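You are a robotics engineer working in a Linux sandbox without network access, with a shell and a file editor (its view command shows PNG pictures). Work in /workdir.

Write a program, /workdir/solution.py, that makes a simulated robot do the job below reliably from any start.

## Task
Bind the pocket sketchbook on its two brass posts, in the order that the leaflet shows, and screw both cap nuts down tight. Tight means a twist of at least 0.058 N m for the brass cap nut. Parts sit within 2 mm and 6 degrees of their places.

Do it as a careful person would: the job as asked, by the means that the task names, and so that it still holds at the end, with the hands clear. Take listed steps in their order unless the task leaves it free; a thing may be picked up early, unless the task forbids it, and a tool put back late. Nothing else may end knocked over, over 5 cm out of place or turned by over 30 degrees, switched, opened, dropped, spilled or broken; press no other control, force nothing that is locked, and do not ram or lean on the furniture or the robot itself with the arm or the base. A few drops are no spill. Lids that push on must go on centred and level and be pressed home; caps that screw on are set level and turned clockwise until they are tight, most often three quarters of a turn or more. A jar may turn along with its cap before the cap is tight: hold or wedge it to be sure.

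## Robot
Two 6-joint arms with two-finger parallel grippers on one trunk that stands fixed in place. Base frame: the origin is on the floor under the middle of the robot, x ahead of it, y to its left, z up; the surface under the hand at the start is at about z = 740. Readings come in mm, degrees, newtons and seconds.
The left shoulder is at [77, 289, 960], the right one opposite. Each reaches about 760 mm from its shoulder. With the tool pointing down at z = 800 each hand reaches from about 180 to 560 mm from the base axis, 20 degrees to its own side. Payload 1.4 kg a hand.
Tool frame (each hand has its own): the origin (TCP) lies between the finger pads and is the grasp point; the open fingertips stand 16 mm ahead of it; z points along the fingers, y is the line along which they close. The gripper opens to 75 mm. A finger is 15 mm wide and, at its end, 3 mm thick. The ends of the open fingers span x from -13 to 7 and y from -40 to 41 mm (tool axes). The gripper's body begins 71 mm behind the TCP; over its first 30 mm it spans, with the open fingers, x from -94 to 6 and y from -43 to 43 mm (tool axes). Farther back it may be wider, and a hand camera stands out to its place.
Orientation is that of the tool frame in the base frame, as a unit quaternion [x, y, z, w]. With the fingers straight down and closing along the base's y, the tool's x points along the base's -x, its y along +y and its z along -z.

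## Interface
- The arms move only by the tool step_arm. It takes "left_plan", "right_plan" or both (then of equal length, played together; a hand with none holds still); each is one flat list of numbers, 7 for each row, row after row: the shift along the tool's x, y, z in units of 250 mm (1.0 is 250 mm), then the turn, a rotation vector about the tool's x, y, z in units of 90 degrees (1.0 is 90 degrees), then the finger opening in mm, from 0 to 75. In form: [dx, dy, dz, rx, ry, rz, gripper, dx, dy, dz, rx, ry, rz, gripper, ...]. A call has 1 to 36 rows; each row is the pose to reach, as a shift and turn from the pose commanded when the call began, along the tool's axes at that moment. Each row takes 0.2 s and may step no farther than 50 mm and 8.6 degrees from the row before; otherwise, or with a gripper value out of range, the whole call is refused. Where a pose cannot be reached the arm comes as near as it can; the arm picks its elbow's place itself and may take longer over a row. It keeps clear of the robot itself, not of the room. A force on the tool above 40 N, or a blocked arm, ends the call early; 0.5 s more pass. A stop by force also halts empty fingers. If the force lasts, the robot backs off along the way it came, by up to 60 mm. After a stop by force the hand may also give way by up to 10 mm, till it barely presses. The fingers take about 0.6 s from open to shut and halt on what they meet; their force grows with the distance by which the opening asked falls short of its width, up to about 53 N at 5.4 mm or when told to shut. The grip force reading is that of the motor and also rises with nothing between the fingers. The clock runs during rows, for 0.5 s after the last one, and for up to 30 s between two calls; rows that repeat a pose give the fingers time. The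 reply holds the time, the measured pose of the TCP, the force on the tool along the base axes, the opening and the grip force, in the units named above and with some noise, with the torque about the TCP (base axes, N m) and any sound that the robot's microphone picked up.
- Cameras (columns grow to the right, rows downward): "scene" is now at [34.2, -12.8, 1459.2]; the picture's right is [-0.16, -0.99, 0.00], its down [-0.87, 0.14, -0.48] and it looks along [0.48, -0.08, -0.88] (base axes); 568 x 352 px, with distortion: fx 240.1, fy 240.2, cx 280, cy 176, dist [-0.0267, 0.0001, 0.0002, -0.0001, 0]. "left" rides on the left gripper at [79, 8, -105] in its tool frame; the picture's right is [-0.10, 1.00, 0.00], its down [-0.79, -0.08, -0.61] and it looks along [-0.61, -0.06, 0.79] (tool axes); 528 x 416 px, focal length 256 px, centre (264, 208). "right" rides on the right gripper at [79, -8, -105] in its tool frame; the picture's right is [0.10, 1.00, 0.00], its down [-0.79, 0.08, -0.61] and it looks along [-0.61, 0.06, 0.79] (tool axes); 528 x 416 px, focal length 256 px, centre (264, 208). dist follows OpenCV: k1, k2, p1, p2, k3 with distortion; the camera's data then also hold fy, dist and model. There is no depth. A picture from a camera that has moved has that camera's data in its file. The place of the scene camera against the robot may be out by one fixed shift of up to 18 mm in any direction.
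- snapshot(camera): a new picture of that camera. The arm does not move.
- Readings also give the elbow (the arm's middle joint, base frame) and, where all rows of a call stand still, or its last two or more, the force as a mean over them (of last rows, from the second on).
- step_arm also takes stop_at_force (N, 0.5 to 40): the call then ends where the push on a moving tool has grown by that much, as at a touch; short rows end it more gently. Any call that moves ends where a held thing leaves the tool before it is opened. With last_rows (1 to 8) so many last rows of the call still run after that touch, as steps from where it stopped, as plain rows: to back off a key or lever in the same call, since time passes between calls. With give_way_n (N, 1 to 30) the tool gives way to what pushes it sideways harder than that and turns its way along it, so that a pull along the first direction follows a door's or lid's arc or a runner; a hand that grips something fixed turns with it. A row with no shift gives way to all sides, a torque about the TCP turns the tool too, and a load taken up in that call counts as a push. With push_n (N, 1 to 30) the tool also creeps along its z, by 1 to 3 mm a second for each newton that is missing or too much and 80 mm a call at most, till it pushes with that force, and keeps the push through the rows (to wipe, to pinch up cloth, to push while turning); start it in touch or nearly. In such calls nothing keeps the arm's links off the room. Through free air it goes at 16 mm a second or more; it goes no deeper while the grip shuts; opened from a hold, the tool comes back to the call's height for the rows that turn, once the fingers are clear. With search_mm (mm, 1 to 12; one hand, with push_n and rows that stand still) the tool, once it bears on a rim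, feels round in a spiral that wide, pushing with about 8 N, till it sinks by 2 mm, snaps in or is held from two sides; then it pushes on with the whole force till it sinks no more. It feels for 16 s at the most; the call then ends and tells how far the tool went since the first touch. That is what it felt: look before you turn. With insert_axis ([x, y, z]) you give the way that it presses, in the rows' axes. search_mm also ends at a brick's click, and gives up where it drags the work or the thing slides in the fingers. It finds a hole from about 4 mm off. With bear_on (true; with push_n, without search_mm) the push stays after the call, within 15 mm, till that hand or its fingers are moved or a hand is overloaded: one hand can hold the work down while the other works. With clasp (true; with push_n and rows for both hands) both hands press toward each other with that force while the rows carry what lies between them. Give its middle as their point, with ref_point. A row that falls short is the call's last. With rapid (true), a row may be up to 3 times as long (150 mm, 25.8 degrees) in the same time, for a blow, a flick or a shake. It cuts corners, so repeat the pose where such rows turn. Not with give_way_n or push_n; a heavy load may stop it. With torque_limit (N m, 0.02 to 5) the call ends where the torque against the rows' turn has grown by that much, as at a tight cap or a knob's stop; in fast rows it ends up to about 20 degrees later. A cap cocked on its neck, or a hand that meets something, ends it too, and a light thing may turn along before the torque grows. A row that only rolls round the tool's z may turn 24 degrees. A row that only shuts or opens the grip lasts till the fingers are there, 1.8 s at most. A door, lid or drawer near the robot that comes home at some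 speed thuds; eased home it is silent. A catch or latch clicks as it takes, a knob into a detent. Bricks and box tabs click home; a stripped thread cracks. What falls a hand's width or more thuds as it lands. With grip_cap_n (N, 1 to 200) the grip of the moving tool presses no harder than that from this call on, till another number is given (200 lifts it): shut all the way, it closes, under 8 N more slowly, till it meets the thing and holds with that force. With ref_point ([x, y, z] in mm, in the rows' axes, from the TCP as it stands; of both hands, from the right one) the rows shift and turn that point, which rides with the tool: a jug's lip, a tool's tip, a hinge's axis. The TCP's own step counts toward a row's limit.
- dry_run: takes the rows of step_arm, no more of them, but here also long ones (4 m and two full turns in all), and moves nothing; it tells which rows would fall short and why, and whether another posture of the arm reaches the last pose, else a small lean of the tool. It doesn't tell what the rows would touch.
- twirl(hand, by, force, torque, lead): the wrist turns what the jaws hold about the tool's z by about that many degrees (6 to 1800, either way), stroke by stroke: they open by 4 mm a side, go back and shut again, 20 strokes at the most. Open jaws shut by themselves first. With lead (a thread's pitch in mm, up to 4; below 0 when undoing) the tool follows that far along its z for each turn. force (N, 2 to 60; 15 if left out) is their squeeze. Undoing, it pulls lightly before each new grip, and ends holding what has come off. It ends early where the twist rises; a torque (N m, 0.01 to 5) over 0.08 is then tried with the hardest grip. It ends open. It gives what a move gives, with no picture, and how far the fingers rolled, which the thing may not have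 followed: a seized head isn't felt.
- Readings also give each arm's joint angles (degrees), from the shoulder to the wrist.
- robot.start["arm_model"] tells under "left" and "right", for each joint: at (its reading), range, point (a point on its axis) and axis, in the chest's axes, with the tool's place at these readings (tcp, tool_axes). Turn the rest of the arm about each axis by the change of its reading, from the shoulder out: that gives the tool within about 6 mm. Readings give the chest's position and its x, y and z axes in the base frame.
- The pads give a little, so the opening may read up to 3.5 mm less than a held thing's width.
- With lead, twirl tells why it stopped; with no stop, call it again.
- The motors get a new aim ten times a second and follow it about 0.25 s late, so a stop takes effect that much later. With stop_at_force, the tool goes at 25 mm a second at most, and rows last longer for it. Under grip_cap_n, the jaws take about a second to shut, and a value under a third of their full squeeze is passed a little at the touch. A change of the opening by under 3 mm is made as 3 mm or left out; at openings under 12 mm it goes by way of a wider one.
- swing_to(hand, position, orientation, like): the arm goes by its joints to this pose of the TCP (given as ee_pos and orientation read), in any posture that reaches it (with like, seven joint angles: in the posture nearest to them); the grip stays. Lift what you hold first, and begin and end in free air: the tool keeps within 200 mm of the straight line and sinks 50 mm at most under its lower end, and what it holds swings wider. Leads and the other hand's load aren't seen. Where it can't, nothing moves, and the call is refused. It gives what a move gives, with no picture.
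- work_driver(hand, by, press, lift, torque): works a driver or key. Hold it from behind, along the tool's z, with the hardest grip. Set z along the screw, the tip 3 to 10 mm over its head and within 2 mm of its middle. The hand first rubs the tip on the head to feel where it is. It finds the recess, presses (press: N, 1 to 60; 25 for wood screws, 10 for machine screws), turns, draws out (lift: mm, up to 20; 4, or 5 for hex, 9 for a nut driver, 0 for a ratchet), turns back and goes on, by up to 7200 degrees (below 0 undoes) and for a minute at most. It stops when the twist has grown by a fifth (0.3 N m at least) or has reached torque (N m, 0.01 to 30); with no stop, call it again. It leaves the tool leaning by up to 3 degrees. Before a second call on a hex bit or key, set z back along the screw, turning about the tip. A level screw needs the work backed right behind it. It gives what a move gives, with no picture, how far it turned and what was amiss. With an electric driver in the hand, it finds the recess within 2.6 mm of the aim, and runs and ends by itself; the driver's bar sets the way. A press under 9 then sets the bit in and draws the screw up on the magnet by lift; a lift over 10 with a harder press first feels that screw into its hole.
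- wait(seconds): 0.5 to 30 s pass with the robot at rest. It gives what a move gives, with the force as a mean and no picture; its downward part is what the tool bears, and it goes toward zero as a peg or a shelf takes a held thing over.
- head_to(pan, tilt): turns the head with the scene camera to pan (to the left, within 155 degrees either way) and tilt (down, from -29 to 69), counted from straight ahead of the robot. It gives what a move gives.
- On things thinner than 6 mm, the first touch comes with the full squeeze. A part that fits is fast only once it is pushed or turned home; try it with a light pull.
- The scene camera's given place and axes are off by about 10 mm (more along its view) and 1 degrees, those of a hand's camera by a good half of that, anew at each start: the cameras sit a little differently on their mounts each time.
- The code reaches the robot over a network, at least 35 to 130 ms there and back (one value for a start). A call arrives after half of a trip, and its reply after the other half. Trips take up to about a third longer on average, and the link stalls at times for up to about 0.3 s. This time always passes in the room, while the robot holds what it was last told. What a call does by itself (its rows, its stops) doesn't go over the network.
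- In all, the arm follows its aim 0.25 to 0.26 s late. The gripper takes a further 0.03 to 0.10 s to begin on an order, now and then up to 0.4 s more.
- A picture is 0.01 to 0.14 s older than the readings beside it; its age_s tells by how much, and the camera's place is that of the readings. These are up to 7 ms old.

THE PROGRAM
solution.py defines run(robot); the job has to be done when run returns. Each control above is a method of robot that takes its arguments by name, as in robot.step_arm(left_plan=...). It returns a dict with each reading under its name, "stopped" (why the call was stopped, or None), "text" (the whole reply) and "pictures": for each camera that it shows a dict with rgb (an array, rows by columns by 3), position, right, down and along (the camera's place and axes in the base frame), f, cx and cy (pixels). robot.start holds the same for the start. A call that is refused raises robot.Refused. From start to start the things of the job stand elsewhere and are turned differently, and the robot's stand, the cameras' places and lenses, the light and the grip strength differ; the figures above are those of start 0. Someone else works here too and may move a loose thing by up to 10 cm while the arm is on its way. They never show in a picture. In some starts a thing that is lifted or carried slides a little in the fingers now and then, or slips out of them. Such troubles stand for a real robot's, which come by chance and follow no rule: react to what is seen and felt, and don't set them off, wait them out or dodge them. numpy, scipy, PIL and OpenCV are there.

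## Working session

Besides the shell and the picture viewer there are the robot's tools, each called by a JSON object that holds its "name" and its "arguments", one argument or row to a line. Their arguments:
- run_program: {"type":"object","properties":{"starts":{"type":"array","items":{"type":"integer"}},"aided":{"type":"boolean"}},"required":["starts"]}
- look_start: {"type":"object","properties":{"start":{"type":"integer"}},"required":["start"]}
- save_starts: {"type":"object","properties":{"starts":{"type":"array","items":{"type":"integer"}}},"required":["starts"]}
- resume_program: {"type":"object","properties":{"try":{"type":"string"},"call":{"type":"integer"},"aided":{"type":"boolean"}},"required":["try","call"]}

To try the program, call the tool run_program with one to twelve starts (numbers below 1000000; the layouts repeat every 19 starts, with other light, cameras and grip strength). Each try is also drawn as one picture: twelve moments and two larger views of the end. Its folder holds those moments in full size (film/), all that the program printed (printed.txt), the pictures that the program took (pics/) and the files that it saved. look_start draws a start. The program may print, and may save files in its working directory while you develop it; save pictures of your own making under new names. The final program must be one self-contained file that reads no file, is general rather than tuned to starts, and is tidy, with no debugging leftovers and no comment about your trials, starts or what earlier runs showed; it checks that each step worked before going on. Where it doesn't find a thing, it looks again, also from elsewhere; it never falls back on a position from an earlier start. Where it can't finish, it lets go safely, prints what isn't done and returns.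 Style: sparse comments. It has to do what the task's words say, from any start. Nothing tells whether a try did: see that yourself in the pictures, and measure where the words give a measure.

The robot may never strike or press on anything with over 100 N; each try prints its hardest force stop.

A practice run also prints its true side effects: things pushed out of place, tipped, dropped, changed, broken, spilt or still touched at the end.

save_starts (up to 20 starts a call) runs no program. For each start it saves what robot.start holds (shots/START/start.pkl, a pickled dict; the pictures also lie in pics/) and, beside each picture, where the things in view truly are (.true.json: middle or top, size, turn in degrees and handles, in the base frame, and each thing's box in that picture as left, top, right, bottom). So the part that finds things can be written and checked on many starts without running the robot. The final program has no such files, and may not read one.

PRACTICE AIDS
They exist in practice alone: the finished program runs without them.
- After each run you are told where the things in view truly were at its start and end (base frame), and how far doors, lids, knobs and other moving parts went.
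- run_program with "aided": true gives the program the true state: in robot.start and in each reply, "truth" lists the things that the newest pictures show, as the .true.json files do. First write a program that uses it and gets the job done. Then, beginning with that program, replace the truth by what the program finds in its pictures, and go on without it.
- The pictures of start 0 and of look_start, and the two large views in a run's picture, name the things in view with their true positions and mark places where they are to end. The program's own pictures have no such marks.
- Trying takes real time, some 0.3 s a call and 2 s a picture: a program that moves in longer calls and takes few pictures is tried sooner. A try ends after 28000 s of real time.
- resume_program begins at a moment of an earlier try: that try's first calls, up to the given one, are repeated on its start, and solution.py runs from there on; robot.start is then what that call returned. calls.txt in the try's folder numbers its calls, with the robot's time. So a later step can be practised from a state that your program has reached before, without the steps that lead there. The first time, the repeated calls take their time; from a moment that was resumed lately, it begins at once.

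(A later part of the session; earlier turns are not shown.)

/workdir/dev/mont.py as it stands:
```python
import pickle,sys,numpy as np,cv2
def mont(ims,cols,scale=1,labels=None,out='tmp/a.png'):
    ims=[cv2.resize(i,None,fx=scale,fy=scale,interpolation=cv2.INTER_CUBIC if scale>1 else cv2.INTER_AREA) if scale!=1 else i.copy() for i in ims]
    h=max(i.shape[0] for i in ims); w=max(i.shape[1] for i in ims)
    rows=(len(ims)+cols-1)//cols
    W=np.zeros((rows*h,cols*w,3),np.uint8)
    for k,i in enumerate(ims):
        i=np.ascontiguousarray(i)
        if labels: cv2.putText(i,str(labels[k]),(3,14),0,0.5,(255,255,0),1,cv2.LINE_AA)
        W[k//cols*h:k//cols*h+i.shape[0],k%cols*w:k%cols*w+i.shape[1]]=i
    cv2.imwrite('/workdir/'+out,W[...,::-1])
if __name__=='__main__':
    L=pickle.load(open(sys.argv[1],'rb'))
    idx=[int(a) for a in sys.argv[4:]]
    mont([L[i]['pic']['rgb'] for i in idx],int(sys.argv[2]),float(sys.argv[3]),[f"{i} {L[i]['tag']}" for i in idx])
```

```bash
cd /workdir && cat dev/p6_nuts.py
```

```text
from p5_binder import *  # dev
# ---------------------------------------------------------------- the nuts

NUT_FORCE, TIGHT_FORCE, HOLD_FORCE = 20., 60., 25.
NUT_DEPTH, OVER_COVER, STROKE, STROKE_OPENING = 11., 20., 70, 26.
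# Twists (N m) of a nut that bears firmly on the cover and of one at its stop; 0.058 is asked for.
FIRM, STOPPED = .14, .3
MAX_TROUBLES = 4
LEANS = (-34, -26, -16, -8, 0, 8, 16, 24, 32)
HOLD = hand_pose(138, 0, tip_drop(30) - sum(plate.thick for plate in (BACK,) + ORDER), 180, 30)
# Fingertips, then the other low points of the hand.
TIPS = np.array([(x, y, z) for x, z in ((5.6, 16), (-6.8, 14.1), (-14, 6)) for y in (-20, -12, 12, 20)])
BULK = np.array([(x, y, z) for x, z in ((-50, -36), (-94, -71), (-96, -150), (96, -92), (7, -45)) for y in (-45, 0, 45)])


def nut_grip(X, yaw, lean=0):
    return hand_pose(*X, yaw, lean) @ shift(z=-NUT_DEPTH)


def nut_height(pitch):
    """How high the middle of a nut with this pitch is over the ground."""
    across, along = abs(np.sin(np.radians(pitch))), abs(np.cos(np.radians(pitch)))
    return max(NUT_R * across + NUT_WALL * along, NUT_END * across + NUT_HALF * along)


def post_grip(book, side, heading):
    """Tool pose round the nut on a post, with the fingertips just over the cover."""
    return levelled(book) @ hand_pose(0, side * POST_Y, OVER_COVER, heading)


def intrusion(relief, M, points):
    P = apply(M, points)
    return np.maximum(under(relief, P) - P[:, 2], 0)


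class Binder(Stacker):
    def sight(self, arm, X, radius):
        """The loose nut that shows best near a place, or None."""
        view = arm.look()
        view.hidden = self.hide_nuts(view, inv(view.pose) @ self.table.book(), view.hidden)
        spots = [view.on_level(view.project(P), X[2]) for _, P in brass_spots(view)[:6] if norm((P - X)[:2]) < radius]
        best = min((Sighting(view, P) for P in [X] + spots), key=lambda s: s.misfit.min() + norm(s.X - X) / 150)
        NOTE(view, 'nut', M=inv(view.pose) @ frame(rot(np.degrees(np.cross(UP, AXES[best.misfit.argmin()])) * 1.2), best.X), rows=NUT_SHAPE[36:72:3])  # dev
        LOG('sight', best.misfit.min(), best.misfit[0], best.X, norm(best.X - X), len(spots))  # dev
        return best if best.misfit.min() < 3 else None

    def inspect(self, X):
        """Look at a loose nut from three sides: its middle and the way to its closed end, or None."""
        sightings = []
        for roll in (0, -60, 60) * 2:
            arm = min(self.arms, key=lambda arm: norm(X - arm.base))
            arm.grip = 75.
            self.travel(arm, arm.reachable(nut_grip(X, arm.azimuth(X) + roll) @ shift(z=-50)), 8)
            seen = self.sight(arm, X, 130)
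            if seen:
                sightings = [s for s in sightings if norm(np.cross(seen.X - s.X, s.ray)) < 12] + [seen]
                X = seen.X
            elif roll and not sightings:
                return None
            if len(sightings) >= 3:
                break
        if len(sightings) < 2:
            return None
        across = [np.eye(3) - np.outer(s.ray, s.ray) for s in sightings]
        X = np.linalg.solve(sum(across) + .02 * np.eye(3), sum(A @ s.X for A, s in zip(across, sightings)) + .02 * X)
        misfit = np.mean([s.misfit for s in sightings], 0)
        axis = AXES[np.argmin(misfit + .4 * ((AXES[:, 2] > .05) & (AXES[:, 2] < 1)))]
        closed = sum(s.closed_end(axis) for s in sightings)
        LOG('triangulated', X)  # dev
        X[2] = np.clip(self.table.floor(X) + nut_height(np.degrees(np.arccos(axis[2]))), X[2] - 4, X[2] + 1)
        X[:2] = np.mean([s.view.on_level(s.view.project(s.X), X[2]) for s in sightings], 0)[:2]
        LOG('inspect', X, axis, misfit.min(), misfit[0], closed, self.table.floor(X))  # dev
        return (X, axis if closed >= 0 else -axis) if misfit.min() < 2.8 else None

    def nut_grips(self, X, axis):
        """The workable grips on a loose nut: (cost, arm, yaw, lean, the nut's pitch toward the camera)."""
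        relief = self.table.relief(X)[0]
        soft, wide = cv2.GaussianBlur(relief, (0, 0), 1.5), grown(relief, 8)
        out = []
        for yaw in range(-180, 180, 10):
            ahead, aside, up = rot((0, 0, -yaw)) @ axis
            for lean in LEANS if abs(aside) < .28 else ():
                G = nut_grip(X, yaw, lean)
                crowding = under(soft, apply(G, TIPS)).mean() - TABLE + intrusion(wide + 4, G, BULK).max()
                for arm in self.arms:
                    room = arm.access(G)
                    if room > 2:
                        cost = crowding + 4 * abs(aside) + 3 * ramp(room, 14, 2) + abs(arm.joints(G)[5]) / 100
                        out.append((cost, arm, yaw, lean, np.degrees(np.arctan2(-ahead, up))))
        return sorted(out, key=lambda g: g[0])

    def nut_places(self, arm, X, lean):
        """The best flat, free and handy place to let go of a nut with this lean: (cost, point, yaw)."""
        relief, known = self.table.relief(X)
        high, low, wide = grown(relief, 28), -grown(-relief, 28), grown(relief, 8)
        points = np.array([(x, y, 0) for x in range(300, 540, 15) for y in range(-450, 451, 15)], float)
        points[:, 2] = under(high, points)
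        points = points[(points[:, 2] <= BOARD) & (points[:, 2] == under(low, points)) & (under(-grown(-known.astype(np.float32), 30), points) > 0)]
        costs = abs(norm((points - arm.base)[:, :2]) - 340) / 40 + norm((points - X)[:, :2]) / 150
        for k in np.argsort(costs)[:150]:
            for roll in (0, -30, 30, -60, 60):
                P, yaw = points[k] + 9.5 * UP, arm.azimuth(points[k]) + roll
                G = nut_grip(P, yaw, lean)
                if arm.access(G) > 6 and not intrusion(wide + 4, G, BULK).any():
                    return costs[k], points[k], yaw
        return np.inf, None, None

    def take_nut(self, arm, X, yaw, lean):
        arm.grip = 36.
        self.travel(arm, arm.reachable(nut_grip(X, yaw, lean) @ shift(z=-32)))
        for back in (15, 0, 0, 0):
            seen = self.sight(arm, X, 12)
            if not seen:
                return False
            X = seen.view.on_level(seen.view.project(seen.X), X[2])
            x, y, z = apply(inv(arm.pose()), X)
            LOG('  in tool', x, y, z, arm.read('wrist_force'))  # dev
            if abs(x) < 2 and abs(y) < 3.5 and z < NUT_DEPTH + 2:
                break
            arm.stroke(nut_grip(X, yaw, lean) @ shift(z=-back), .6)
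        arm.plunge(nut_grip(X, yaw, lean), 3)
        x, _, z = apply(inv(arm.pose()), X)
        LOG('  touch', x, z, arm.read('wrist_force'))  # dev
        arm.load, arm.held = NUT, inv(arm.eye) @ shift(x, 0, np.clip(z, 9.5, 13)) @ DOWN
        arm.fingers(0., NUT_FORCE)
        LOG('width', arm.read('opening'))  # dev
        if not arm.holds():
            raise Trouble('the fingers missed the nut')
        arm.go(arm.reachable(shift(z=25) @ arm.pose()), 8, 8)
        if not lean:
            self.check_load(arm, arm.look(), 1)
        return True

    def put_nut(self, arm, P, yaw, lean, pitch):
        """Let the nut down on the ground at P; it stands up by itself if it is nearer upright than lying."""
        goal = hand_pose(*P + nut_height(pitch) * UP, yaw, lean) @ shift(*-(arm.eye @ arm.held)[:3, 3])
        self.travel(arm, arm.reachable(shift(z=22) @ goal))
        if not arm.holds():
            raise Trouble('the nut has slipped out')
        arm.stroke(shift(z=6) @ goal, .6)
        arm.plunge(shift(z=6) @ goal, 8)
        LOG('put', twist(inv(goal) @ arm.pose()), arm.read('wrist_force'))  # dev
        arm.fingers(26.)
        self.let_go(arm, 40.)
        self.table.nuts.insert(0, P + NUT_HALF * UP)

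    @staticmethod
    def stroke_room(arm, book, side, heading):
        return min(arm.access(post_grip(book, side, heading - k * STROKE)) for k in (0, .5, 1))

    def best_post(self, arm):
        """The bare post and the heading, counted from the book's, with the most room and the best view, or None."""
        options = []
        for side in self.table.bare():
            for heading in range(-170, 180, 10):
                room = self.stroke_room(arm, self.table.book(), side, heading)
                if room > 4:
                    options.append((min(room, 14) - abs(abs(heading) - 100) / 12 + side * arm.sign, side, heading))
        return max(options)[1:] if options else None

    def cap_next(self):
        """One step toward setting a nut on a bare post."""
        table = self.table
        if not table.nuts:
            self.survey()
            if not table.nuts:
                raise Trouble('no loose nut was found')
        found = self.inspect(table.nuts.pop(0))
        if not found:
            return
        X, axis = found
        table.nuts = [X] + [P for P in table.nuts if norm((P - X)[:2]) > 45]
        grips = self.nut_grips(X, axis)
        if not grips:
            raise Trouble('the nut cannot be reached')
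        direct = [g for g in grips if g[3] == 0 and g[0] < grips[0][0] + 4]
        if axis[2] > .97 and direct:
            _, arm, yaw, _, _ = direct[0]
            post = self.best_post(arm)
            if not post and not self.relocate(BACK, self.book_badness, 1):
                raise Trouble('the posts cannot be reached')
            if post and self.take_nut(arm, X, yaw, 0):
                del table.nuts[0]
                self.set_on(arm, *post)
            return
        places = {(arm, lean): self.nut_places(arm, X, lean) for arm in {g[1] for g in grips} for lean in LEANS}

        def badness(grip, lean):
            pitch = abs(wrap(grip[4] - grip[3] + lean))
            return grip[0] + places[grip[1], lean][0] + pitch / 8 + 8 * ramp(pitch, 35, 50) + (abs(grip[3]) + abs(lean)) / 40

        grip, after = min(((grip, lean) for grip in grips for lean in LEANS), key=lambda option: badness(*option))
        _, arm, yaw, lean, pitch = grip
        _, P, heading = places[arm, after]
        LOG('right', arm.side, yaw, lean, pitch, 'to', P, heading, after, badness(grip, after))  # dev
        if P is None:
            raise Trouble('there is no place to stand the nut up')
        if self.take_nut(arm, X, yaw, lean):
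            del table.nuts[0]
            self.put_nut(arm, P, heading, after, pitch - lean + after)

    def approach(self, arm, side, heading):
        """Measure the book from above at both ends of a stroke."""
        for h in (heading - STROKE, heading):
            self.travel(arm, arm.reachable(shift(z=60) @ post_grip(self.table.book(), side, h)))
            book = self.find_book(arm, *self.look_at_book(arm), 30, 1.5)
        return book

    def set_on(self, arm, side, heading):
        """Set the held nut on a post and start it on the thread."""
        self.approach(arm, side, heading)
        self.lower(arm, flat(0, side * POST_Y, 0, heading), 0, (0, 1.2, -1.2, 2.4, -2.4, 0), 1)
        self.table.turns[side] = 0
        self.twist_nut(arm, side, (arm.eye @ arm.held)[:3, 3], NUT_FORCE, 1)
        self.let_go(arm, STROKE_OPENING)
        arm.fingers(75.)
        self.see(arm, COVER, 24)

    def twist_nut(self, arm, side, place, force, parts):
        """Grip the nut at this place in the tool and turn it clockwise by a stroke; gives the twists felt on the way."""
        pivot = apply(arm.pose(), place)
        start, twists = shift(*-pivot - 1.5 * UP) @ arm.pose() @ shift(y=place[1]), []
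        for angles in np.linspace((0, 1), (parts - 1, parts), parts) * STROKE / parts:
            angles = np.linspace(*angles, int(STROKE / parts / 8) + 2)
            arm.follow([shift(*pivot) @ turn(z=-a) @ start for a in angles], 0., grip_cap_n=force)
            if abs(arm.read('opening') - NUT.width) > 3:
                del self.table.turns[side]
                raise Trouble('the nut is not on its post')
            self.table.turns[side] += STROKE / parts
            readings = [arm.read('torque')[2]]
            while len(readings) < 3 and np.mean(readings) > STOPPED:
                readings.append(arm.link.call('wait', seconds=.5)[f'{arm.side}_torque'][2])
            twists.append(np.mean(readings))
            LOG('  twist', np.array(readings), (arm.joints(arm.aim) - arm.joints(arm.reading()))[5], arm.read('finger_force'), arm.read('wrist_force'), twist(inv(shift(*pivot) @ turn(z=-angles[-1]) @ start) @ arm.pose())[:3])  # dev
            if twists[-1] > STOPPED:
                break
        return twists

    def turn_back(self, arm, side, heading):
        """Open the fingers a little and turn them back round the nut."""
        book = self.table.book()
        now = wrap(yaw_of(arm.pose()) + 180 - yaw_of(book))
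        headings = np.linspace(now, heading, int(abs(heading - now) / 8) + 2)
        arm.follow([post_grip(book, side, h) for h in headings], STROKE_OPENING)

    def straddle(self, arm, side, heading):
        """Get the nut on a post between the open fingers; gives its place in the tool."""
        for _ in range(5):
            book = self.find_book(arm, *self.look_at_book(arm), 10)
            place = apply(inv(arm.pose()), apply(book, (0, side * POST_Y, OVER_COVER - NUT_DEPTH)))
            LOG('  post in tool', place, book[:2, 3], yaw_of(book))  # dev
            if (abs(place - NUT_DEPTH * UP) < (2.5, 2.5, 2)).all():
                return place
            arm.move(post_grip(book, side, heading), 5)
        raise Trouble('the fingers do not get round the nut')

    def screw_down(self, arm, side, heading):
        """Turn a nut, stroke by stroke, till it stops or has long been bearing firmly on the cover."""
        table, firm = self.table, []
        arm.grip = STROKE_OPENING
        arm.move(shift(z=22) @ post_grip(self.approach(arm, side, heading), side, heading), 8)
        for _ in range(9 * 360 // STROKE):
            nearly_down = table.nut(side)[2] < NUT_HALF + .1
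            place = self.straddle(arm, side, heading)
            twists = self.twist_nut(arm, side, place, *((TIGHT_FORCE, 4) if nearly_down else (NUT_FORCE, 1)))
            LOG('turns', side, table.turns[side], table.book()[:3, 3], yaw_of(table.book()), TRUTH(self))  # dev
            self.turn_back(arm, side, heading)
            if QUICK and _ == 1: table.tight.add(side); self.rise(arm); table.nut = lambda s: Table.nut(SimpleNamespace(tight=(), turns=table.turns), s); return  # dev
            if twists[-1] > STOPPED or nearly_down and np.mean(twists) > FIRM:
                firm.append(max(twists))
            if twists[-1] > STOPPED or len(firm) == 6:
                break
        else:
            raise Trouble('the nut does not get tight')
        arm.go(shift(z=25) @ arm.pose(), 8)
        if self.nut_gap(arm, side) > 2.5:
            raise Trouble('the nut has jammed above the cover')
        print(f'A nut is down on the cover and tight at {max(firm):.2f} N m.')
        table.tight.add(side)
        self.rise(arm)

    def nut_gap(self, arm, side):
        view, hidden = self.look_at_book(arm)
        seated = inv(view.pose) @ self.find_book(arm, view, hidden, 10) @ shift(0, side * POST_Y, NUT_HALF)
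        fits = [view.fit(seated @ shift(z=z), nut_outline, 3, (.3, .3, 3, .3, .3, .1), plain=3) for z in (0, 2, 4)]
        M, found = max(fits, key=lambda f: share(f[1]))
        NOTE(view, 'nut', M=M, rows=nut_outline(M), found=found)  # dev
        LOG('nut gap', share(found), (inv(seated) @ M)[:3, 3])  # dev
        return (inv(seated) @ M)[2, 3]

    def roles(self, W):
        """For the book at this pose: (badness, the arm that turns, its heading). The other clamps the far end."""
        book = levelled(W, self.table.height())
        arm, heading = (self.arms[1], -80) if yaw_of(book) > 0 else (self.arms[0], 150)
        if abs(abs(yaw_of(book)) - 95) > 40:
            return 99, arm, heading
        room = min(self.other(arm).access(book @ HOLD), *(self.stroke_room(arm, book, s, heading) for s in (1, -1)))
        return max(20 - room, 0) + norm((book - self.table.book())[:2, 3]) / 100, arm, heading

    def clamp(self, holder):
        """Square the layers and hold the book by its far end."""
        book, holder.grip = self.table.book(), 75.
        for back, radius in ((90, 30), (50, 8)):
            self.travel(holder, holder.reachable(book @ HOLD @ shift(z=-back)))
            book = self.see(holder, COVER, radius)
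        holder.go(book @ HOLD @ shift(z=-12), 15, 3)
        holder.move(book @ HOLD, 4)
        width = holder.fingers(0., HOLD_FORCE)
        LOG('clamp', width, twist(inv(book @ HOLD) @ holder.pose()), holder.read('wrist_force'))  # dev
        if abs(width - COVER.width + .5) > 2.5:
            raise Trouble('the layers could not be squared')
        holder.holding_down = True

    def tighten(self):
        """One step toward two tight nuts."""
        table = self.table
        badness, arm, heading = self.roles(table.places[BACK])
        if badness > 14:
            if not self.relocate(BACK, lambda W: self.roles(W)[0], 1):
                raise Trouble('there is no place to hold the book')
            return
        holder = self.other(arm)
        self.park(arm)
        self.clamp(holder)
        for side in {1, -1} - table.tight:
            self.screw_down(arm, side, heading)
        self.park(arm)
        holder.holding_down = False
        self.let_go(holder)

    def next_step(self):
        if self.table.loose():
            self.stack_next()
        elif self.table.bare():
            self.cap_next()
        else:
            self.tighten()

    def lay_aside(self, arm):
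        """Lay the load down in a free place or, failing that, straight below."""
        try:
            self.rise(arm)
            if arm.load is NUT:
                _, P, yaw = self.nut_places(arm, arm.pose()[:3, 3], 0)
                self.put_nut(arm, P, yaw, 0, 0)
            else:
                self.set_down(arm, self.table.places[arm.load])
        except Trouble:
            if arm.holds():
                arm.move(shift(z=TABLE + 16 - arm.pose()[2, 3]) @ arm.pose(), 5, stop_at_force=6)

    def clear_hands(self):
        """Lay down what is held, let go, and take both arms out of the way."""
        for arm in sorted(self.arms, key=lambda arm: arm.holding_down):
            if arm.holds():
                self.lay_aside(arm)
            arm.load, arm.holding_down = None, False
            if arm.grip == 0:
                self.let_go(arm, min(arm.read('opening') + 14, 75.))
            self.park(arm)

    def missing(self):
        table = self.table
        return [f'the {plate.name} is not on the posts' for plate in table.loose()] + (
            [f'{2 - len(table.tight)} of the 2 nuts not tight'] if len(table.tight) < 2 else [])


def run(robot):
    PATCH(robot)  # dev
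    binder, troubles, lost = Binder(robot), 0, True
    if RESTORE(binder, (BACK, NUT) + ORDER): lost = False  # dev
    for _ in range(80):
        try:
            if lost:
                binder.clear_hands() if troubles else None
                binder.survey()
                lost = False
            CKPT(binder)  # dev
            if not binder.missing():
                break
            binder.next_step()
        except (Trouble, robot.Refused) as trouble:
            print(f'Starting over from a new look: {trouble}.')
            LOG('TROUBLE', trouble); TRACE()  # dev
            troubles, lost = troubles + 1, True
            if troubles > MAX_TROUBLES:
                break
        except Exception: SAVE(); raise  # dev
    SAVE()  # dev
    try:
        binder.clear_hands()
    except (Trouble, robot.Refused) as trouble:
        print(f'The hands could not be cleared: {trouble}.')
    print('Not done: ' + '; '.join(binder.missing()) + '.' if binder.missing() else 'The sketchbook is bound.')
```

```bash
cd /workdir && cat dev/devhooks.py dev/rec.py dev/lg.sh dev/t_book.py dev/build.py dev/ed.py; nproc; free -g
```

```text
import pickle as _pk, builtins as _b
import numpy as _np
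_np.set_printoptions(suppress=True,linewidth=220,precision=2)
_REC=[]; _P=['']; _F=[None]
def LOG(*a):
    if _F[0] is None: _F[0]=open('log.txt','w') if _STATE is not False and '__file__' in globals() and 'solution' in __file__ else __import__('sys').stdout
    print(_P[0],*[round(float(x),2) if isinstance(x,(float,_np.floating)) else x for x in a],flush=True,file=_F[0])
def REC(arm,view):
    import cv2
    _REC.append(dict(side=arm.side,jpg=cv2.imencode('.png',view.rgb.astype('uint8'))[1],f=view.f,centre=view.centre,given=view.given,pose=view.pose,tool=view.tool,eye=arm.eye,hidden=_np.packbits(view.hidden),opening=arm.read('opening'),notes=[]))
    view.n=len(_REC)-1
    _P[0]='p%d c%d'%(view.n,getattr(arm.link,'n',0))
def NOTE(view,tag,**k):
    if hasattr(view,'n') and view.n<len(_REC): _REC[view.n]['notes'].append((tag,k))
_CK={}; _STATE=None; _b.QUICK=False
def _enc(job):
    t=job.table; nm=lambda p:p and getattr(p,'name',p)
    T={k:v for k,v in vars(t).items() if k not in('seen','spots','nut')}
    T['stack']=[p.name for p in t.stack]; T['places']={p.name:W for p,W in t.places.items()}
    A=[{k:(nm(v) if k=='load' else v) for k,v in vars(a).items() if k!='link'} for a in job.arms]
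    J={k:v for k,v in vars(job).items() if k not in('link','table','arms')}
    return _pk.dumps((T,A,J,job.link.n))
def CKPT(job):
    _CK[job.link.n]=_enc(job); LOG('CKPT',job.link.n,'t',job.link.now['time'],__import__('time').strftime('%H:%M:%S'))
def RESTORE(job,plates):
    if not _STATE: return False
    import base64
    T,A,J,n=_pk.loads(base64.b64decode(_STATE)); P={p.name:p for p in plates}
    T['stack']=[P[k] for k in T['stack']]; T['places']={P[k]:W for k,W in T['places'].items()}
    T['nuts']=[N[:3,3] if N.ndim==2 else N for N in T['nuts']]
    vars(job.table).update(T); vars(job).update(J); job.link.n=n
    for a,d in zip(job.arms,A):
        d['load']=P.get(d['load'],d['load']); vars(a).update(d)
    return True
def SAVE():
    _pk.dump(_REC,open('rec.pkl','wb')); _pk.dump(_CK,open('ckpt.pkl','wb'))
_b.CKPT,_b.RESTORE=CKPT,RESTORE
_b.LOG,_b.REC,_b.NOTE,_b.SAVE=LOG,REC,NOTE,SAVE
def PATCH(robot):
    P=robot.start.setdefault('pictures',{})
    for s in('left','right'):
        P.setdefault(s,dict(rgb=_np.zeros((8,8,3),'uint8'),f=1,cx=0,cy=0,right=[1,0,0],down=[0,1,0],along=[0,0,1],position=[0,0,0]))
_b.PATCH=PATCH

def TRUTH(job):
    return [(t['centre'],t['yaw'],t['tilt']) for t in job.link.now.get('truth',[]) if 'nut' in t['name'] and t['centre'][2]>770]
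def TRACE():
    import traceback
    LOG(' < '.join(f'{f.name}' for f in traceback.extract_tb(__import__('sys').exc_info()[2])[::-1]))
_b.TRUTH,_b.TRACE=TRUTH,TRACE
import sys; sys.path.insert(0,'/workdir/dev')
import devhooks,pickle,glob,importlib,os
for _f in sorted(glob.glob('/workdir/dev/p[0-9]_*.py')): globals().update({k:v for k,v in vars(importlib.import_module(os.path.basename(_f)[:-3])).items() if not k.startswith('__')})
from mont import mont
def load(run):
    d=f'/workdir/runs/{run}'
    return pickle.load(open(d+'/rec.pkl','rb'))
def mkview(r):
    g=r['given']; rgb=cv2.imdecode(r['jpg'],1)
    v=View(dict(rgb=rgb,f=r['f'],cx=r['centre'][0]+.5,cy=r['centre'][1]+.5,right=g[:3,0],down=g[:3,1],along=g[:3,2],position=g[:3,3]),r['pose'])
    v.hidden=np.unpackbits(r['hidden']).reshape(rgb.shape[:2]).copy(); v.tool=r['tool']; v.eye=r['eye']; v.notes=r['notes']
    return v
def draw(v,items=(),box=None,z=1,gamma=1,mask=False):
    x0,y0,x1,y1=box or (0,0,528,416)
    im=((v.rgb/255)**gamma*255).astype(np.uint8)
    if mask: im[cv2.morphologyEx(v.hidden,cv2.MORPH_GRADIENT,np.ones((2,2),np.uint8))>0]=(0,0,255)
    im=cv2.resize(im[y0:y1,x0:x1],None,fx=z,fy=z,interpolation=cv2.INTER_CUBIC)
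    for it in items:
        M,model=it[:2]; found=it[2] if len(it)>2 else None
        rows=model(M) if callable(model) else model
        uv=v.pixels(apply(M,rows[:,:3]))
        for i,u in enumerate(uv):
            c=(255,0,255) if found is None else (0,255,0) if found[i]==1 else (255,0,0) if found[i]==0 else None
            if c: cv2.circle(im,tuple((((u-[x0,y0]+.5)*z-.5)*4).round().astype(int).tolist()),3 if z>2 else 2,c,-1,cv2.LINE_AA,2)
    return im
if __name__=='__main__':
    R=load(sys.argv[1]); cols=int(sys.argv[2]); z=float(sys.argv[3]); a=sys.argv[4:]
    box=None
    if ',' in a[0]: box=[int(k) for k in a[0].split(',')]; a=a[1:]
    idx=[j for k in a for j in (range(int(k.split('-')[0]),int(k.split('-')[1])+1) if '-' in k else [int(k)])]
    ims=[]
    for i in idx:
        v=mkview(R[i]); ims.append(draw(v,[(k['M'],k['rows'],k.get('found')) for t,k in v.notes if 'rows' in k],box,z,.8))
    mont(ims,cols,1,idx)
#!/bin/bash
# lg.sh run from to : log lines of pictures from..to
awk -v a=$2 -v b=$3 '{n=substr($1,2)+0} n>=a && n<=b' /workdir/runs/$1/log.txt | grep -vE "${4:-  level}" | sed 's/  */ /g' | cut -c1-170
from rec import *
import base64,builtins,types
R=load('028_start2'); CK=pickle.load(open('/workdir/runs/028_start2/ckpt.pkl','rb'))
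class A:
    holding_down=False
    def level_by(s,*a): pass
ims=[];idx=[]
for ck,ids,hold,turns in ((403,(54,57,58,60),False,{-1:1600,1:100}),(458,(67,68,69,70,71),True,{-1:1600,1:200}),(502,(82,83,84,85,88),True,{-1:1600,1:200})):
  for i in ids:
    T,_,J,n=pickle.loads(CK[ck]); P={p.name:p for p in (BACK,)+ORDER}
    job=Stacker.__new__(Stacker); job.table=Table(); T['stack']=[P[k] for k in T['stack']]; T['places']={P[k]:W for k,W in T['places'].items()}; vars(job.table).update(T)
    job.table.turns=turns; job.arms=[A(),A()]; job.arms[0].holding_down=hold
    v=mkview(R[i]); v.n=0; devhooks._REC[:]=[dict(notes=[])]; devhooks._P[0]=str(i)
    try: job.find_book(job.arms[1],v,v.hidden,30,1.5)
    except Trouble as e: print(e)
    ims.append(draw(v,[(k['M'],k['rows'],k.get('found')) for t,k in devhooks._REC[0]['notes']],(180,0,528,260),1.1,.8)); idx.append(i)
mont(ims,4,1,idx)
import sys,re,glob
final='final' in sys.argv
extra=[a for a in sys.argv[1:] if a.endswith('.py')]
out=[]
for f in sorted(glob.glob('/workdir/dev/p[0-9]_*.py'))+extra:
    L=[l for l in open(f).read().split('\n') if not re.match(r'from p\d_\w+ import',l) and not (final and l.rstrip().endswith('# dev'))]
    out.append('\n'.join(L).strip('\n'))
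s='\n\n\n'.join(out)+'\n'
if not final: s=open('/workdir/dev/devhooks.py').read()+s.replace("        reply = getattr(self.robot, name)(**args)\n","        self.n = getattr(self,'n',0)+1\n        reply = getattr(self.robot, name)(**args)\n")
for a in sys.argv[1:]:
    if '@' in a:
        import pickle,base64
        r,c=a.split('@'); s=s.replace('_STATE=None','_STATE=%r'%base64.b64encode(pickle.load(open(f'/workdir/runs/{r}/ckpt.pkl','rb'))[int(c)]))
if 'quick' in sys.argv: s=s.replace('_b.QUICK=False','_b.QUICK=True')
compile(s,'solution.py','exec')
open('/workdir/solution.py','w').write(s); print(len(s.split('\n')),'lines')
class Ed:
    def __init__(s,f): s.f='/workdir/dev/'+f; s.s=open(s.f).read()
    def sub(s,a,b):
        assert s.s.count(a)==1,(s.f,a,s.s.count(a)); s.s=s.s.replace(a,b); return s
    def between(s,a,b,new):
        assert s.s.count(a)==1,(s.f,a,s.s.count(a))
        i=s.s.index(a); j=s.s.index(b,i) if b else len(s.s); s.s=s.s[:i]+new+s.s[j:]; return s
    def save(s): open(s.f,'w').write(s.s)
2
               total        used        free      shared  buff/cache   available
Mem:               3           0           3           0           0           3
Swap:              0           0           0
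```

```bash
cd /workdir && grep -n -E "see |book|track|release|held|level|TROUBLE" runs/033_start5/log.txt | sed -n 1,140p | cut -c1-200 | tail -n 70
```

```text
97:p49 c145 book 0.97 0.97 0.96 1 [ 2.18  8.03 -0.05 -0.29 -0.05  0.73]
98:p49 c145   level right [0.28 0.09] -0.02 had [-1.1  -0.41 -2.22]
99:p50 c147 book 0.9 0.99 0.76 1 [ 1.47 -1.51 -0.35 -0.34 -0.12 -0.33]
100:p50 c147   level right [0.31 0.17] 0.28 had [-1.09 -0.61 -2.21]
101:p51 c149 track 1.0 68 [-0.34  0.18  0.18 -0.05] E [ 2.04  0.66  6.6   0.29 -0.62  0.25] [0.1, 0.8, 1.0]
102:p52 c151 track 0.95 62 [ 0.16  0.19 -0.   -0.06] E [ 0.49  0.23  5.39  0.2  -0.49  0.21] [0.7, -0.4, 1.0]
103:p53 c153 track 0.94 50 [-0.38 -0.04 -0.02 -0.03] E [ 0.5   0.03 -4.47  0.19 -0.37  0.17] [0.6, 0.1, 0.7]
104:p53 c153 release 3.82 [-1.37  0.13 -6.09  0.01 -0.34 -0.03] [0.1, 0.7, 1.9]
105:p54 c157 book 0.94 0.98 0.88 1 [-0.56  1.27  0.84 -0.55 -0.04  0.53]
106:p54 c157   level right [0.54 0.13] -0.87 had [-0.71 -0.5  -2.07]
109:p55 c159 see white page block 0.99 0.99 [-0.24 -1.59 -0.61 -0.37 -0.4  -0.52]
110:p55 c159   level right [-0.36 -0.4 ] 0.07 had [-0.63 -0.07 -0.35]
111:p56 c161 see white page block 0.98 1.02 [ 0.41 -0.19 -1.04 -0.47 -0.25 -0.06]
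112:p56 c161   level right [-0.47 -0.26] 0.72 had [-0.7  -0.14 -0.27]
115:p57 c166 held 0.99 [-0.7   0.15  0.05  0.15  0.16  0.12]
116:p59 c174 see white page block 1.0 1.0 [ 1.63  1.5   1.53 -0.62 -0.14  0.24]
117:p59 c174   level right [-0.56  0.29] -1.69 had [-0.91 -1.32 -1.02]
119:p60 c178 see white page block 1.0 1.0 [-2.21  1.24  0.36  0.92 -1.1  -0.38]
120:p60 c178   level right [-0.   -1.43] -0.7 had [-1.57  0.37 -0.45]
121:p61 c180 see white page block 0.98 1.0 [ 2.76 -0.65 -0.11  0.22 -0.29  0.28]
122:p61 c180   level right [-0.02 -0.37] -0.01 had [-1.56 -0.72 -0.63]
125:p62 c185 held 0.99 [ 0.91 -1.17  0.25 -0.08  0.    0.31]
126:p63 c188 book 0.95 1.0 0.88 1 [ 1.21 -2.08  0.38 -0.47 -0.36 -0.46]
127:p63 c188   level right [0.41 0.43] -0.58 had [-0.67 -0.51 -2.18]
128:p64 c190 book 0.82 0.99 0.56 1 [ 0.29 -0.8   0.39 -0.51 -0.09 -0.12]
129:p64 c190   level right [0.49 0.17] -0.45 had [-0.6  -0.37 -2.25]
130:p65 c192 track 0.98 49 [-0.12  0.28  0.03 -0.19] E [-0.76 -0.78  2.32 -0.01  0.09  0.18] [0.7, 0.9, -0.3]
131:p66 c194 track 1.0 51 [-0.09  0.01  0.01 -0.06] E [-1.37 -0.01  3.8  -0.14  0.12 -0.07] [-0.7, -1.3, -0.5]
132:p67 c196 track 0.98 49 [ 0.02  0.14 -0.08 -0.12] E [-1.88 -0.58  3.63 -0.2   0.2   0.03] [-1.2, -1.9, -0.1]
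133:p68 c198 track 1.0 55 [ 0.07 -0.09 -0.08  0.11] E [-0.06  0.29  5.24  0.08 -0.09 -0.1 ] [0.2, 0.3, 0.0]
134:p69 c200 track 0.98 43 [ 0.08 -0.12 -0.01 -0.1 ] E [ 0.55  0.04 -6.22  0.06 -0.02 -0.07] [-0.9, 0.0, 0.2]
135:p69 c200 release -0.4 [-1.49 -0.36 -6.13 -0.06  0.07  0.18] [0.5, 0.1, 3.8]
136:p70 c204 book 0.78 0.93 0.26 5 [-4.62  1.34 10.73  0.76  3.33  0.1 ]
137:p70 c204   level right [-0.22 -3.41] -9.32 had [-0.37 -0.39 -2.38]
139:p71 c208 see painted cover 0.99 0.55 [-0.95 -0.21 -0.42  0.14  0.    0.21]
140:p71 c208   level left [-0.14 -0.01] 0.43 had [ 1.49  0.44 -0.31]
141:p72 c210 see painted cover 0.98 0.56 [-0.29  0.8  -0.52 -0.05  0.03  0.11]
142:p72 c210   level left [ 0.06 -0.03] 0.53 had [ 1.45  0.46 -0.14]
145:p73 c215 held 1.0 [ 0.05  0.3  -0.3   0.24  0.19 -0.64]
146:p74 c218 book 0.82 0.92 0.47 5 [-2.23 -7.91 10.25  0.14  0.02 -0.7 ]
147:p74 c218   level left [-0.13 -0.04] -10.26 had [ 2.67 -0.14 -2.  ]
148:p75 c220 book 0.75 0.88 0.26 5 [-0.74 -0.36  9.07  0.16  0.04 -0.2 ]
149:p76 c222 track 0.88 48 [-1.27  1.46  0.43 -0.09] E [ 1.74 -1.61  3.47 -0.04  0.04 -0.12] [-1.2, 2.5, 0.6]
150:p77 c224 track 0.84 51 [-0.27  0.88  0.51 -0.1 ] E [ 2.39 -1.32  4.54 -0.01  0.07  0.14] [0.5, 0.0, -0.2]
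151:p78 c226 track 0.85 48 [-0.03 -3.74 -0.1   0.09] E [ 0.56  3.29  5.19  0.   -0.08 -0.1 ] [-0.1, 1.2, -0.1]
152:p79 c228 track 0.83 46 [ 0.05 -0.11  0.02  0.02] E [ 0.06 -0.15  4.02 -0.02 -0.04 -0.32] [0.7, 0.8, 0.8]
153:p80 c230 track 0.89 38 [ 0.01 -0.06 -0.01  0.02] E [ 0.76 -0.93 -5.18  0.09 -0.08 -0.35] [0.0, 0.2, 1.3]
154:p80 c230 release 5.42 [ 0.03 -1.12  3.63 -0.03 -0.09  0.45] [0.0, 0.2, 1.3]
155:p81 c233 book 0.72 0.77 0.42 5 [ 1.74 -0.68  8.06  2.78 -1.13  1.02]
173:p88 c257 held nut 0.95 19 [ 0.35 -0.06 10.91] free [ 0.51 -0.14 10.67]
174:p89 c260 held nut 1.0 19 [ 0.56 -0.11 10.91] free [ 1.17 -0.16 10.03]
175:p89 c260 book 0.88 0.94 0.54 2 [ 0.52  8.08 10.89  0.34  3.77 -0.77]
176:p89 c260   level right [ 0.28 -3.77] -10.91 had [-0.73 -0.71 -2.53]
177:p90 c262 held nut 1.0 19 [ 0.43 -0.05 10.91] free [-0.19 -0.01 11.81]
178:p90 c262 book 0.84 0.89 0.54 5 [-0.03 -1.03 11.78 -1.73  3.17 -0.08]
179:p90 c262   level right [ 2.2  -2.86] -12.45 had [-0.9  -1.46 -3.25]
180:p91 c264 held nut 1.0 19 [ 0.42 -0.04 10.91] free [-0.23 -0.02 11.87]
181:p91 c264 book 0.84 0.86 0.69 5 [-0.87  0.79 -0.74  0.96  0.61 -0.6 ]
182:p91 c264   level right [-0.86 -0.75] 1.01 had [ 0.35 -3.   -9.65]
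183:p92 c266 held nut 1.0 19 [ 0.62 -0.01 10.91] free [ 1.15 -0.03 10.14]
184:p92 c266 book 0.8 0.81 0.8 1 [-0.8   0.3   4.54  0.13  0.98 -0.43]
185:p92 c266   level right [ 0.01 -0.99] -4.47 had [-0.69 -2.54 -5.66]
186:p93 c268 held nut 1.0 19 [ 0.61 -0.04 10.91] free [ 1.34 -0.11  9.83]
187:p93 c268 track 0.95 130 [-0.1  -0.14  0.51  0.13] E [-0.17 -1.25  5.79 -0.78  0.25  0.24] [-0.6, -0.3, 1.7]
188:p94 c270 held nut 1.0 19 [ 0.56 -0.05 10.91] free [ 1.21 -0.12  9.95]
189:p94 c270 track 0.99 126 [-0.12  0.17  0.41  0.11] E [ 0.09  0.8   3.04 -0.59  0.15  0.09] [0.2, 0.7, -0.2]
190:p95 c272 held nut 0.95 19 [ 0.41 -0.05 10.9 ] free [ 0.55  0.   10.69]
191:p95 c272 track 1.0 115 [-0.94  0.02  0.23  0.05] E [-0.96 -2.07 -5.61 -0.45  0.33 -0.28] [-0.4, 0.8, 1.1]
193:p96 c277 see painted cover 1.0 0.2 [ 1.71  0.38  3.6   1.08  2.6  -3.34]
194:p96 c277   level right [-0.79 -2.71] -3.18 had [-0.65 -2.51 -8.69]
```

```bash
cd /workdir && python3 dev/rec.py 033_start5 3 1 68 69 70 74 80 81; grep -h release runs/033_start*/log.txt | cut -c1-150 | head -60; grep -h -i release runs/015_start*/printed.txt | cut -c1-150 | head -20
```

```text
p22 c61 release 1.99 [-0.41 -0.77  0.    0.09  0.13  0.12] [-0.8, -1.2, 0.6]
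p32 c90 release 4.44 [ -2.53  -0.96 -14.2    0.44  -0.11   0.24] [-0.3, 0.5, 6.5]
p44 c122 release 4.23 [ 0.09  0.52  0.46 -0.33 -0.11  0.39] [0.4, -0.4, -0.4]
p53 c148 release 2.35 [-2.4   0.44 -6.42 -0.    0.09  0.01] [-0.1, 0.8, 3.8]
p75 c212 release -0.39 [-2.86 -0.96 -5.38 -0.37  0.09  0.29] [-0.5, -1.1, 2.7]
p87 c243 release 3.22 [ 1.18 -2.41  0.71  0.41 -0.04  0.05] [0.4, -0.5, 0.5]
p27 c81 release 2.18 [ 0.05 -0.49  0.48  0.04 -0.06  0.13] [0.3, -0.9, 0.4]
p44 c127 release 1.27 [ 0.61 -0.84 -0.53 -0.07  0.14  0.26] [0.4, 0.9, 0.7]
p55 c157 release 2.99 [ 0.04 -0.13  0.37 -0.21 -0.05  0.12] [-0.3, -0.7, -0.2]
p63 c181 release 3.91 [ 0.54  0.06  0.28 -0.01  0.3   0.3 ] [0.4, 0.4, 0.7]
p77 c227 release -0.93 [-1.66 -0.28 -6.37  0.02  0.22  0.4 ] [1.8, -1.2, 3.4]
p86 c253 release 2.26 [ 0.14  0.19  1.28 -0.01  0.01  0.13] [-0.1, 0.1, -0.9]
p22 c60 release 5.87 [-0.95  0.08 -0.59 -0.05 -0.22  0.19] [-0.2, 0.1, 0.2]
p38 c102 release 5.87 [ 0.22 -0.59 -0.53  0.2  -0.14  0.45] [1.3, -0.4, 1.0]
p55 c146 release 5.2 [ -2.75  -0.87 -11.11   0.35   0.12   0.3 ] [0.5, 0.4, 5.3]
p65 c174 release 4.23 [-0.24 -0.25  0.12 -0.13 -0.    0.12] [0.7, -0.2, -0.2]
p84 c230 release -0.7 [-1.37 -1.22 -7.28  0.53 -0.35  0.24] [-0.6, 0.1, 2.2]
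p96 c261 release 7.78 [-0.72 -1.37  6.12  0.28 -0.19 -0.12] [1.1, -0.2, 0.8]
p35 c104 release 2.98 [ 0.18 -1.05  1.09  0.15 -0.07  0.42] [-1.3, 0.9, -0.1]
p54 c161 release 0.7 [0.53 0.05 0.11 0.14 0.23 0.06] [-0.6, 0.8, 0.6]
p64 c190 release 2.93 [ 0.3  -0.2   0.42 -0.14 -0.02  0.22] [0.7, 0.7, 0.0]
p76 c225 release 5.02 [-1.41 -0.57 -4.07  0.52 -0.11  0.16] [0.3, 1.0, 4.2]
p35 c105 release 5.46 [ 0.23 -0.05  2.31  0.25  0.14  0.18] [0.4, 0.0, 0.1]
p44 c131 release 4.45 [ 0.15 -0.95 -1.42  0.15 -0.3   0.16] [0.4, 0.9, -0.3]
p55 c161 release 2.49 [-0.29 -0.25 -0.75 -0.23 -0.05 -0.04] [-0.2, 1.0, 0.8]
p81 c233 release 4.7 [-1.88  0.04 -4.35  0.01  0.08 -0.05] [0.0, 1.3, 3.7]
p102 c293 release -0.66 [-1.42  0.07 -5.62  0.15  0.18 -0.06] [1.1, 0.7, 4.3]
p115 c328 release 4.09 [ 1.46  1.48  3.63 -0.13 -0.02  0.39] [-0.8, 0.1, 0.2]
p32 c81 release 3.57 [-0.02 -0.01 -0.46 -0.03  0.02  0.22] [0.1, 0.8, -0.1]
p41 c108 release 2.36 [ 0.15 -0.57 -1.23 -0.07 -0.06  0.32] [-0.7, -0.2, -0.3]
p50 c134 release 2.48 [ 0.06 -0.79 -0.1   0.19  0.18  0.32] [0.3, -0.6, 0.7]
p63 c168 release 3.7 [-1.62  0.44 -5.64 -0.1   0.05 -0.05] [-0.5, -0.7, 2.7]
p77 c215 release -0.2 [ 0.82 -0.86 -0.49  0.19 -0.    0.36] [0.5, -0.2, 0.3]
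p87 c241 release 2.22 [ 0.06 -0.21  0.39  0.09  0.01  0.03] [-1.6, 1.1, -0.5]
p26 c82 release 4.07 [-0.34 -0.7  -0.31 -0.22 -0.06  0.22] [0.7, 1.1, -0.2]
p35 c109 release 4.96 [ 2.21  1.02 -1.29 -0.11  0.33  0.31] [-0.2, 0.1, 0.1]
p45 c136 release 4.55 [ -3.42  -1.19 -11.34   0.39   0.05   0.47] [0.3, -0.5, 5.4]
p54 c163 release 5.37 [-1.31 -0.51 -4.88  0.26 -0.06 -0.04] [-0.5, -1.7, 2.1]
p76 c224 release -0.65 [-1.14 -0.88 -6.22 -0.01 -0.08  0.33] [1.4, -0.4, 3.2]
p86 c250 release 3.62 [1.3  0.18 0.18 0.12 0.17 0.25] [-0.1, 0.7, 0.5]
p22 c62 release 4.51 [ 0.7   0.12 -1.28  0.24  0.21 -0.01] [0.2, -0.5, 0.3]
p35 c99 release 5.47 [ 0.51 -0.65 -0.94  0.07  0.21  0.41] [1.1, 0.8, 1.0]
p44 c126 release 4.48 [1.12 0.23 0.28 0.28 0.21 0.24] [0.1, 0.5, 0.3]
p53 c153 release 3.82 [-1.37  0.13 -6.09  0.01 -0.34 -0.03] [0.1, 0.7, 1.9]
p69 c200 release -0.4 [-1.49 -0.36 -6.13 -0.06  0.07  0.18] [0.5, 0.1, 3.8]
p80 c230 release 5.42 [ 0.03 -1.12  3.63 -0.03 -0.09  0.45] [0.0, 0.2, 1.3]
p28 c81 release 3.5 [-0.59 -0.42 -0.03 -0.12  0.01  0.07] [0.0, 0.4, 0.4]
p38 c109 release 4.19 [ 1.16  0.24  0.13 -0.1   0.57  0.34] [0.0, 0.6, 0.7]
p49 c140 release 1.55 [ 0.49 -0.51 -0.71  0.08 -0.19  0.09] [-1.2, 0.2, 0.5]
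p58 c166 release 4.58 [-1.31  0.53 -4.87  0.19  0.27  0.08] [-0.6, 0.2, 1.7]
p80 c228 release -0.1 [-1.36 -0.43 -6.27  0.13  0.06  0.16] [1.0, 0.5, 3.2]
p89 c254 release 4.16 [-1.21  3.82  4.2  -0.19 -0.01 -0.01] [0.1, 0.1, 0.5]
p25 c67 release 3.33 [ 0.02 -0.17  0.56  0.27  0.32  0.44] [0.8, -0.7, -0.4]
p35 c96 release 1.21 [-0.54 -0.78 -0.78 -0.23  0.11  0.25] [-0.3, 0.1, 0.8]
p45 c126 release 1.16 [ 0.43  0.01 -0.2  -0.06 -0.13  0.18] [-0.7, -0.1, 0.7]
p57 c163 release 5.52 [-1.28 -0.41 -4.3  -0.09  0.08  0.28] [0.6, 0.2, 3.5]
p75 c216 release -0.36 [-0.67 -0.63 -6.35 -0.06  0.12  0.31] [1.3, 0.2, 3.5]
p86 c244 release 2.78 [ 0.75 -1.02  0.34  0.08  0.03  0.44] [0.1, 0.3, 1.0]
p21 c58 release 4.46 [-0.59 -0.43 -1.28  0.23  0.15  0.34] [-0.4, -0.4, -0.6]
p31 c90 release 3.53 [-0.21 -1.22 -1.39  0.03 -0.1   0.39] [0.5, -0.6, 0.9]
p28 c84 release 5.77 [-0.19 -1.09 -0.81  0.01 -0.04  0.22] [-0.4, -0.3, 0.7]
p38 c112 release 2.93 [ 1.2  -0.51 -0.08  0.13  0.29  0.44] [0.0, 0.0, 0.8]
p55 c157 release 3.73 [ -2.39  -0.43 -12.18   0.07   0.33   0.28] [0.0, 0.1, 6.9]
p64 c183 release 3.63 [-1.77 -0.24 -5.06  0.23  0.25  0.44] [-0.1, 1.2, 4.6]
p78 c230 release -0.7 [ 0.43  0.06 -0.   -0.11  0.29  0.37] [1.5, 0.0, 0.0]
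p89 c261 release 3.86 [ 1.43 -0.63  3.67 -0.03  0.08  0.35] [0.5, -0.3, 0.5]
p17 c41 release 5.02 [-0.49 -0.17  0.28  0.03  0.11  0.21] [2.3, 2.9, -1.4]
p34 c86 release 4.06 [ 0.08 -0.03 -0.34  0.09 -0.06  0.47] [-0.3, 0.7, 1.6]
p43 c112 release 4.51 [ 0.72 -0.58  0.49  0.03 -0.13  0.24] [-0.7, 0.8, 0.5]
p52 c138 release 5.47 [ 1.19 -0.85  1.87  0.29  0.25  0.28] [-0.6, -0.8, 1.1]
p68 c185 release -0.42 [ 0.64 -0.28  0.44  0.71  0.02  0.27] [-0.3, 0.0, -0.6]
p79 c215 release 3.88 [ 3.04  1.32  0.73  0.58 -0.04  0.25] [-1.4, -0.1, 0.7]
p22 c62 release 5.23 [ 2.15 -0.62  0.19  0.44  0.54  0.35] [-1.2, -0.1, 0.4]
p35 c99 release 3.38 [ 1.99  0.17 -0.06  0.16  0.2   0.51] [-1.3, 0.8, 0.5]
p44 c124 release 4.89 [ -1.92  -1.66 -11.48   0.46  -0.14   0.49] [-0.1, 0.2, 6.2]
p52 c149 release 4.81 [ 0.04 -0.24  0.62 -0.13  0.12  0.08] [0.4, 0.6, 0.8]
p68 c197 release -0.66 [-1.71 -0.82 -6.21  0.1  -0.18  0.36] [0.9, 1.1, 2.8]
p78 c226 release 5.16 [ 1.19 -0.06  2.23  0.44 -0.09  0.58] [1.4, 0.0, 1.1]
```

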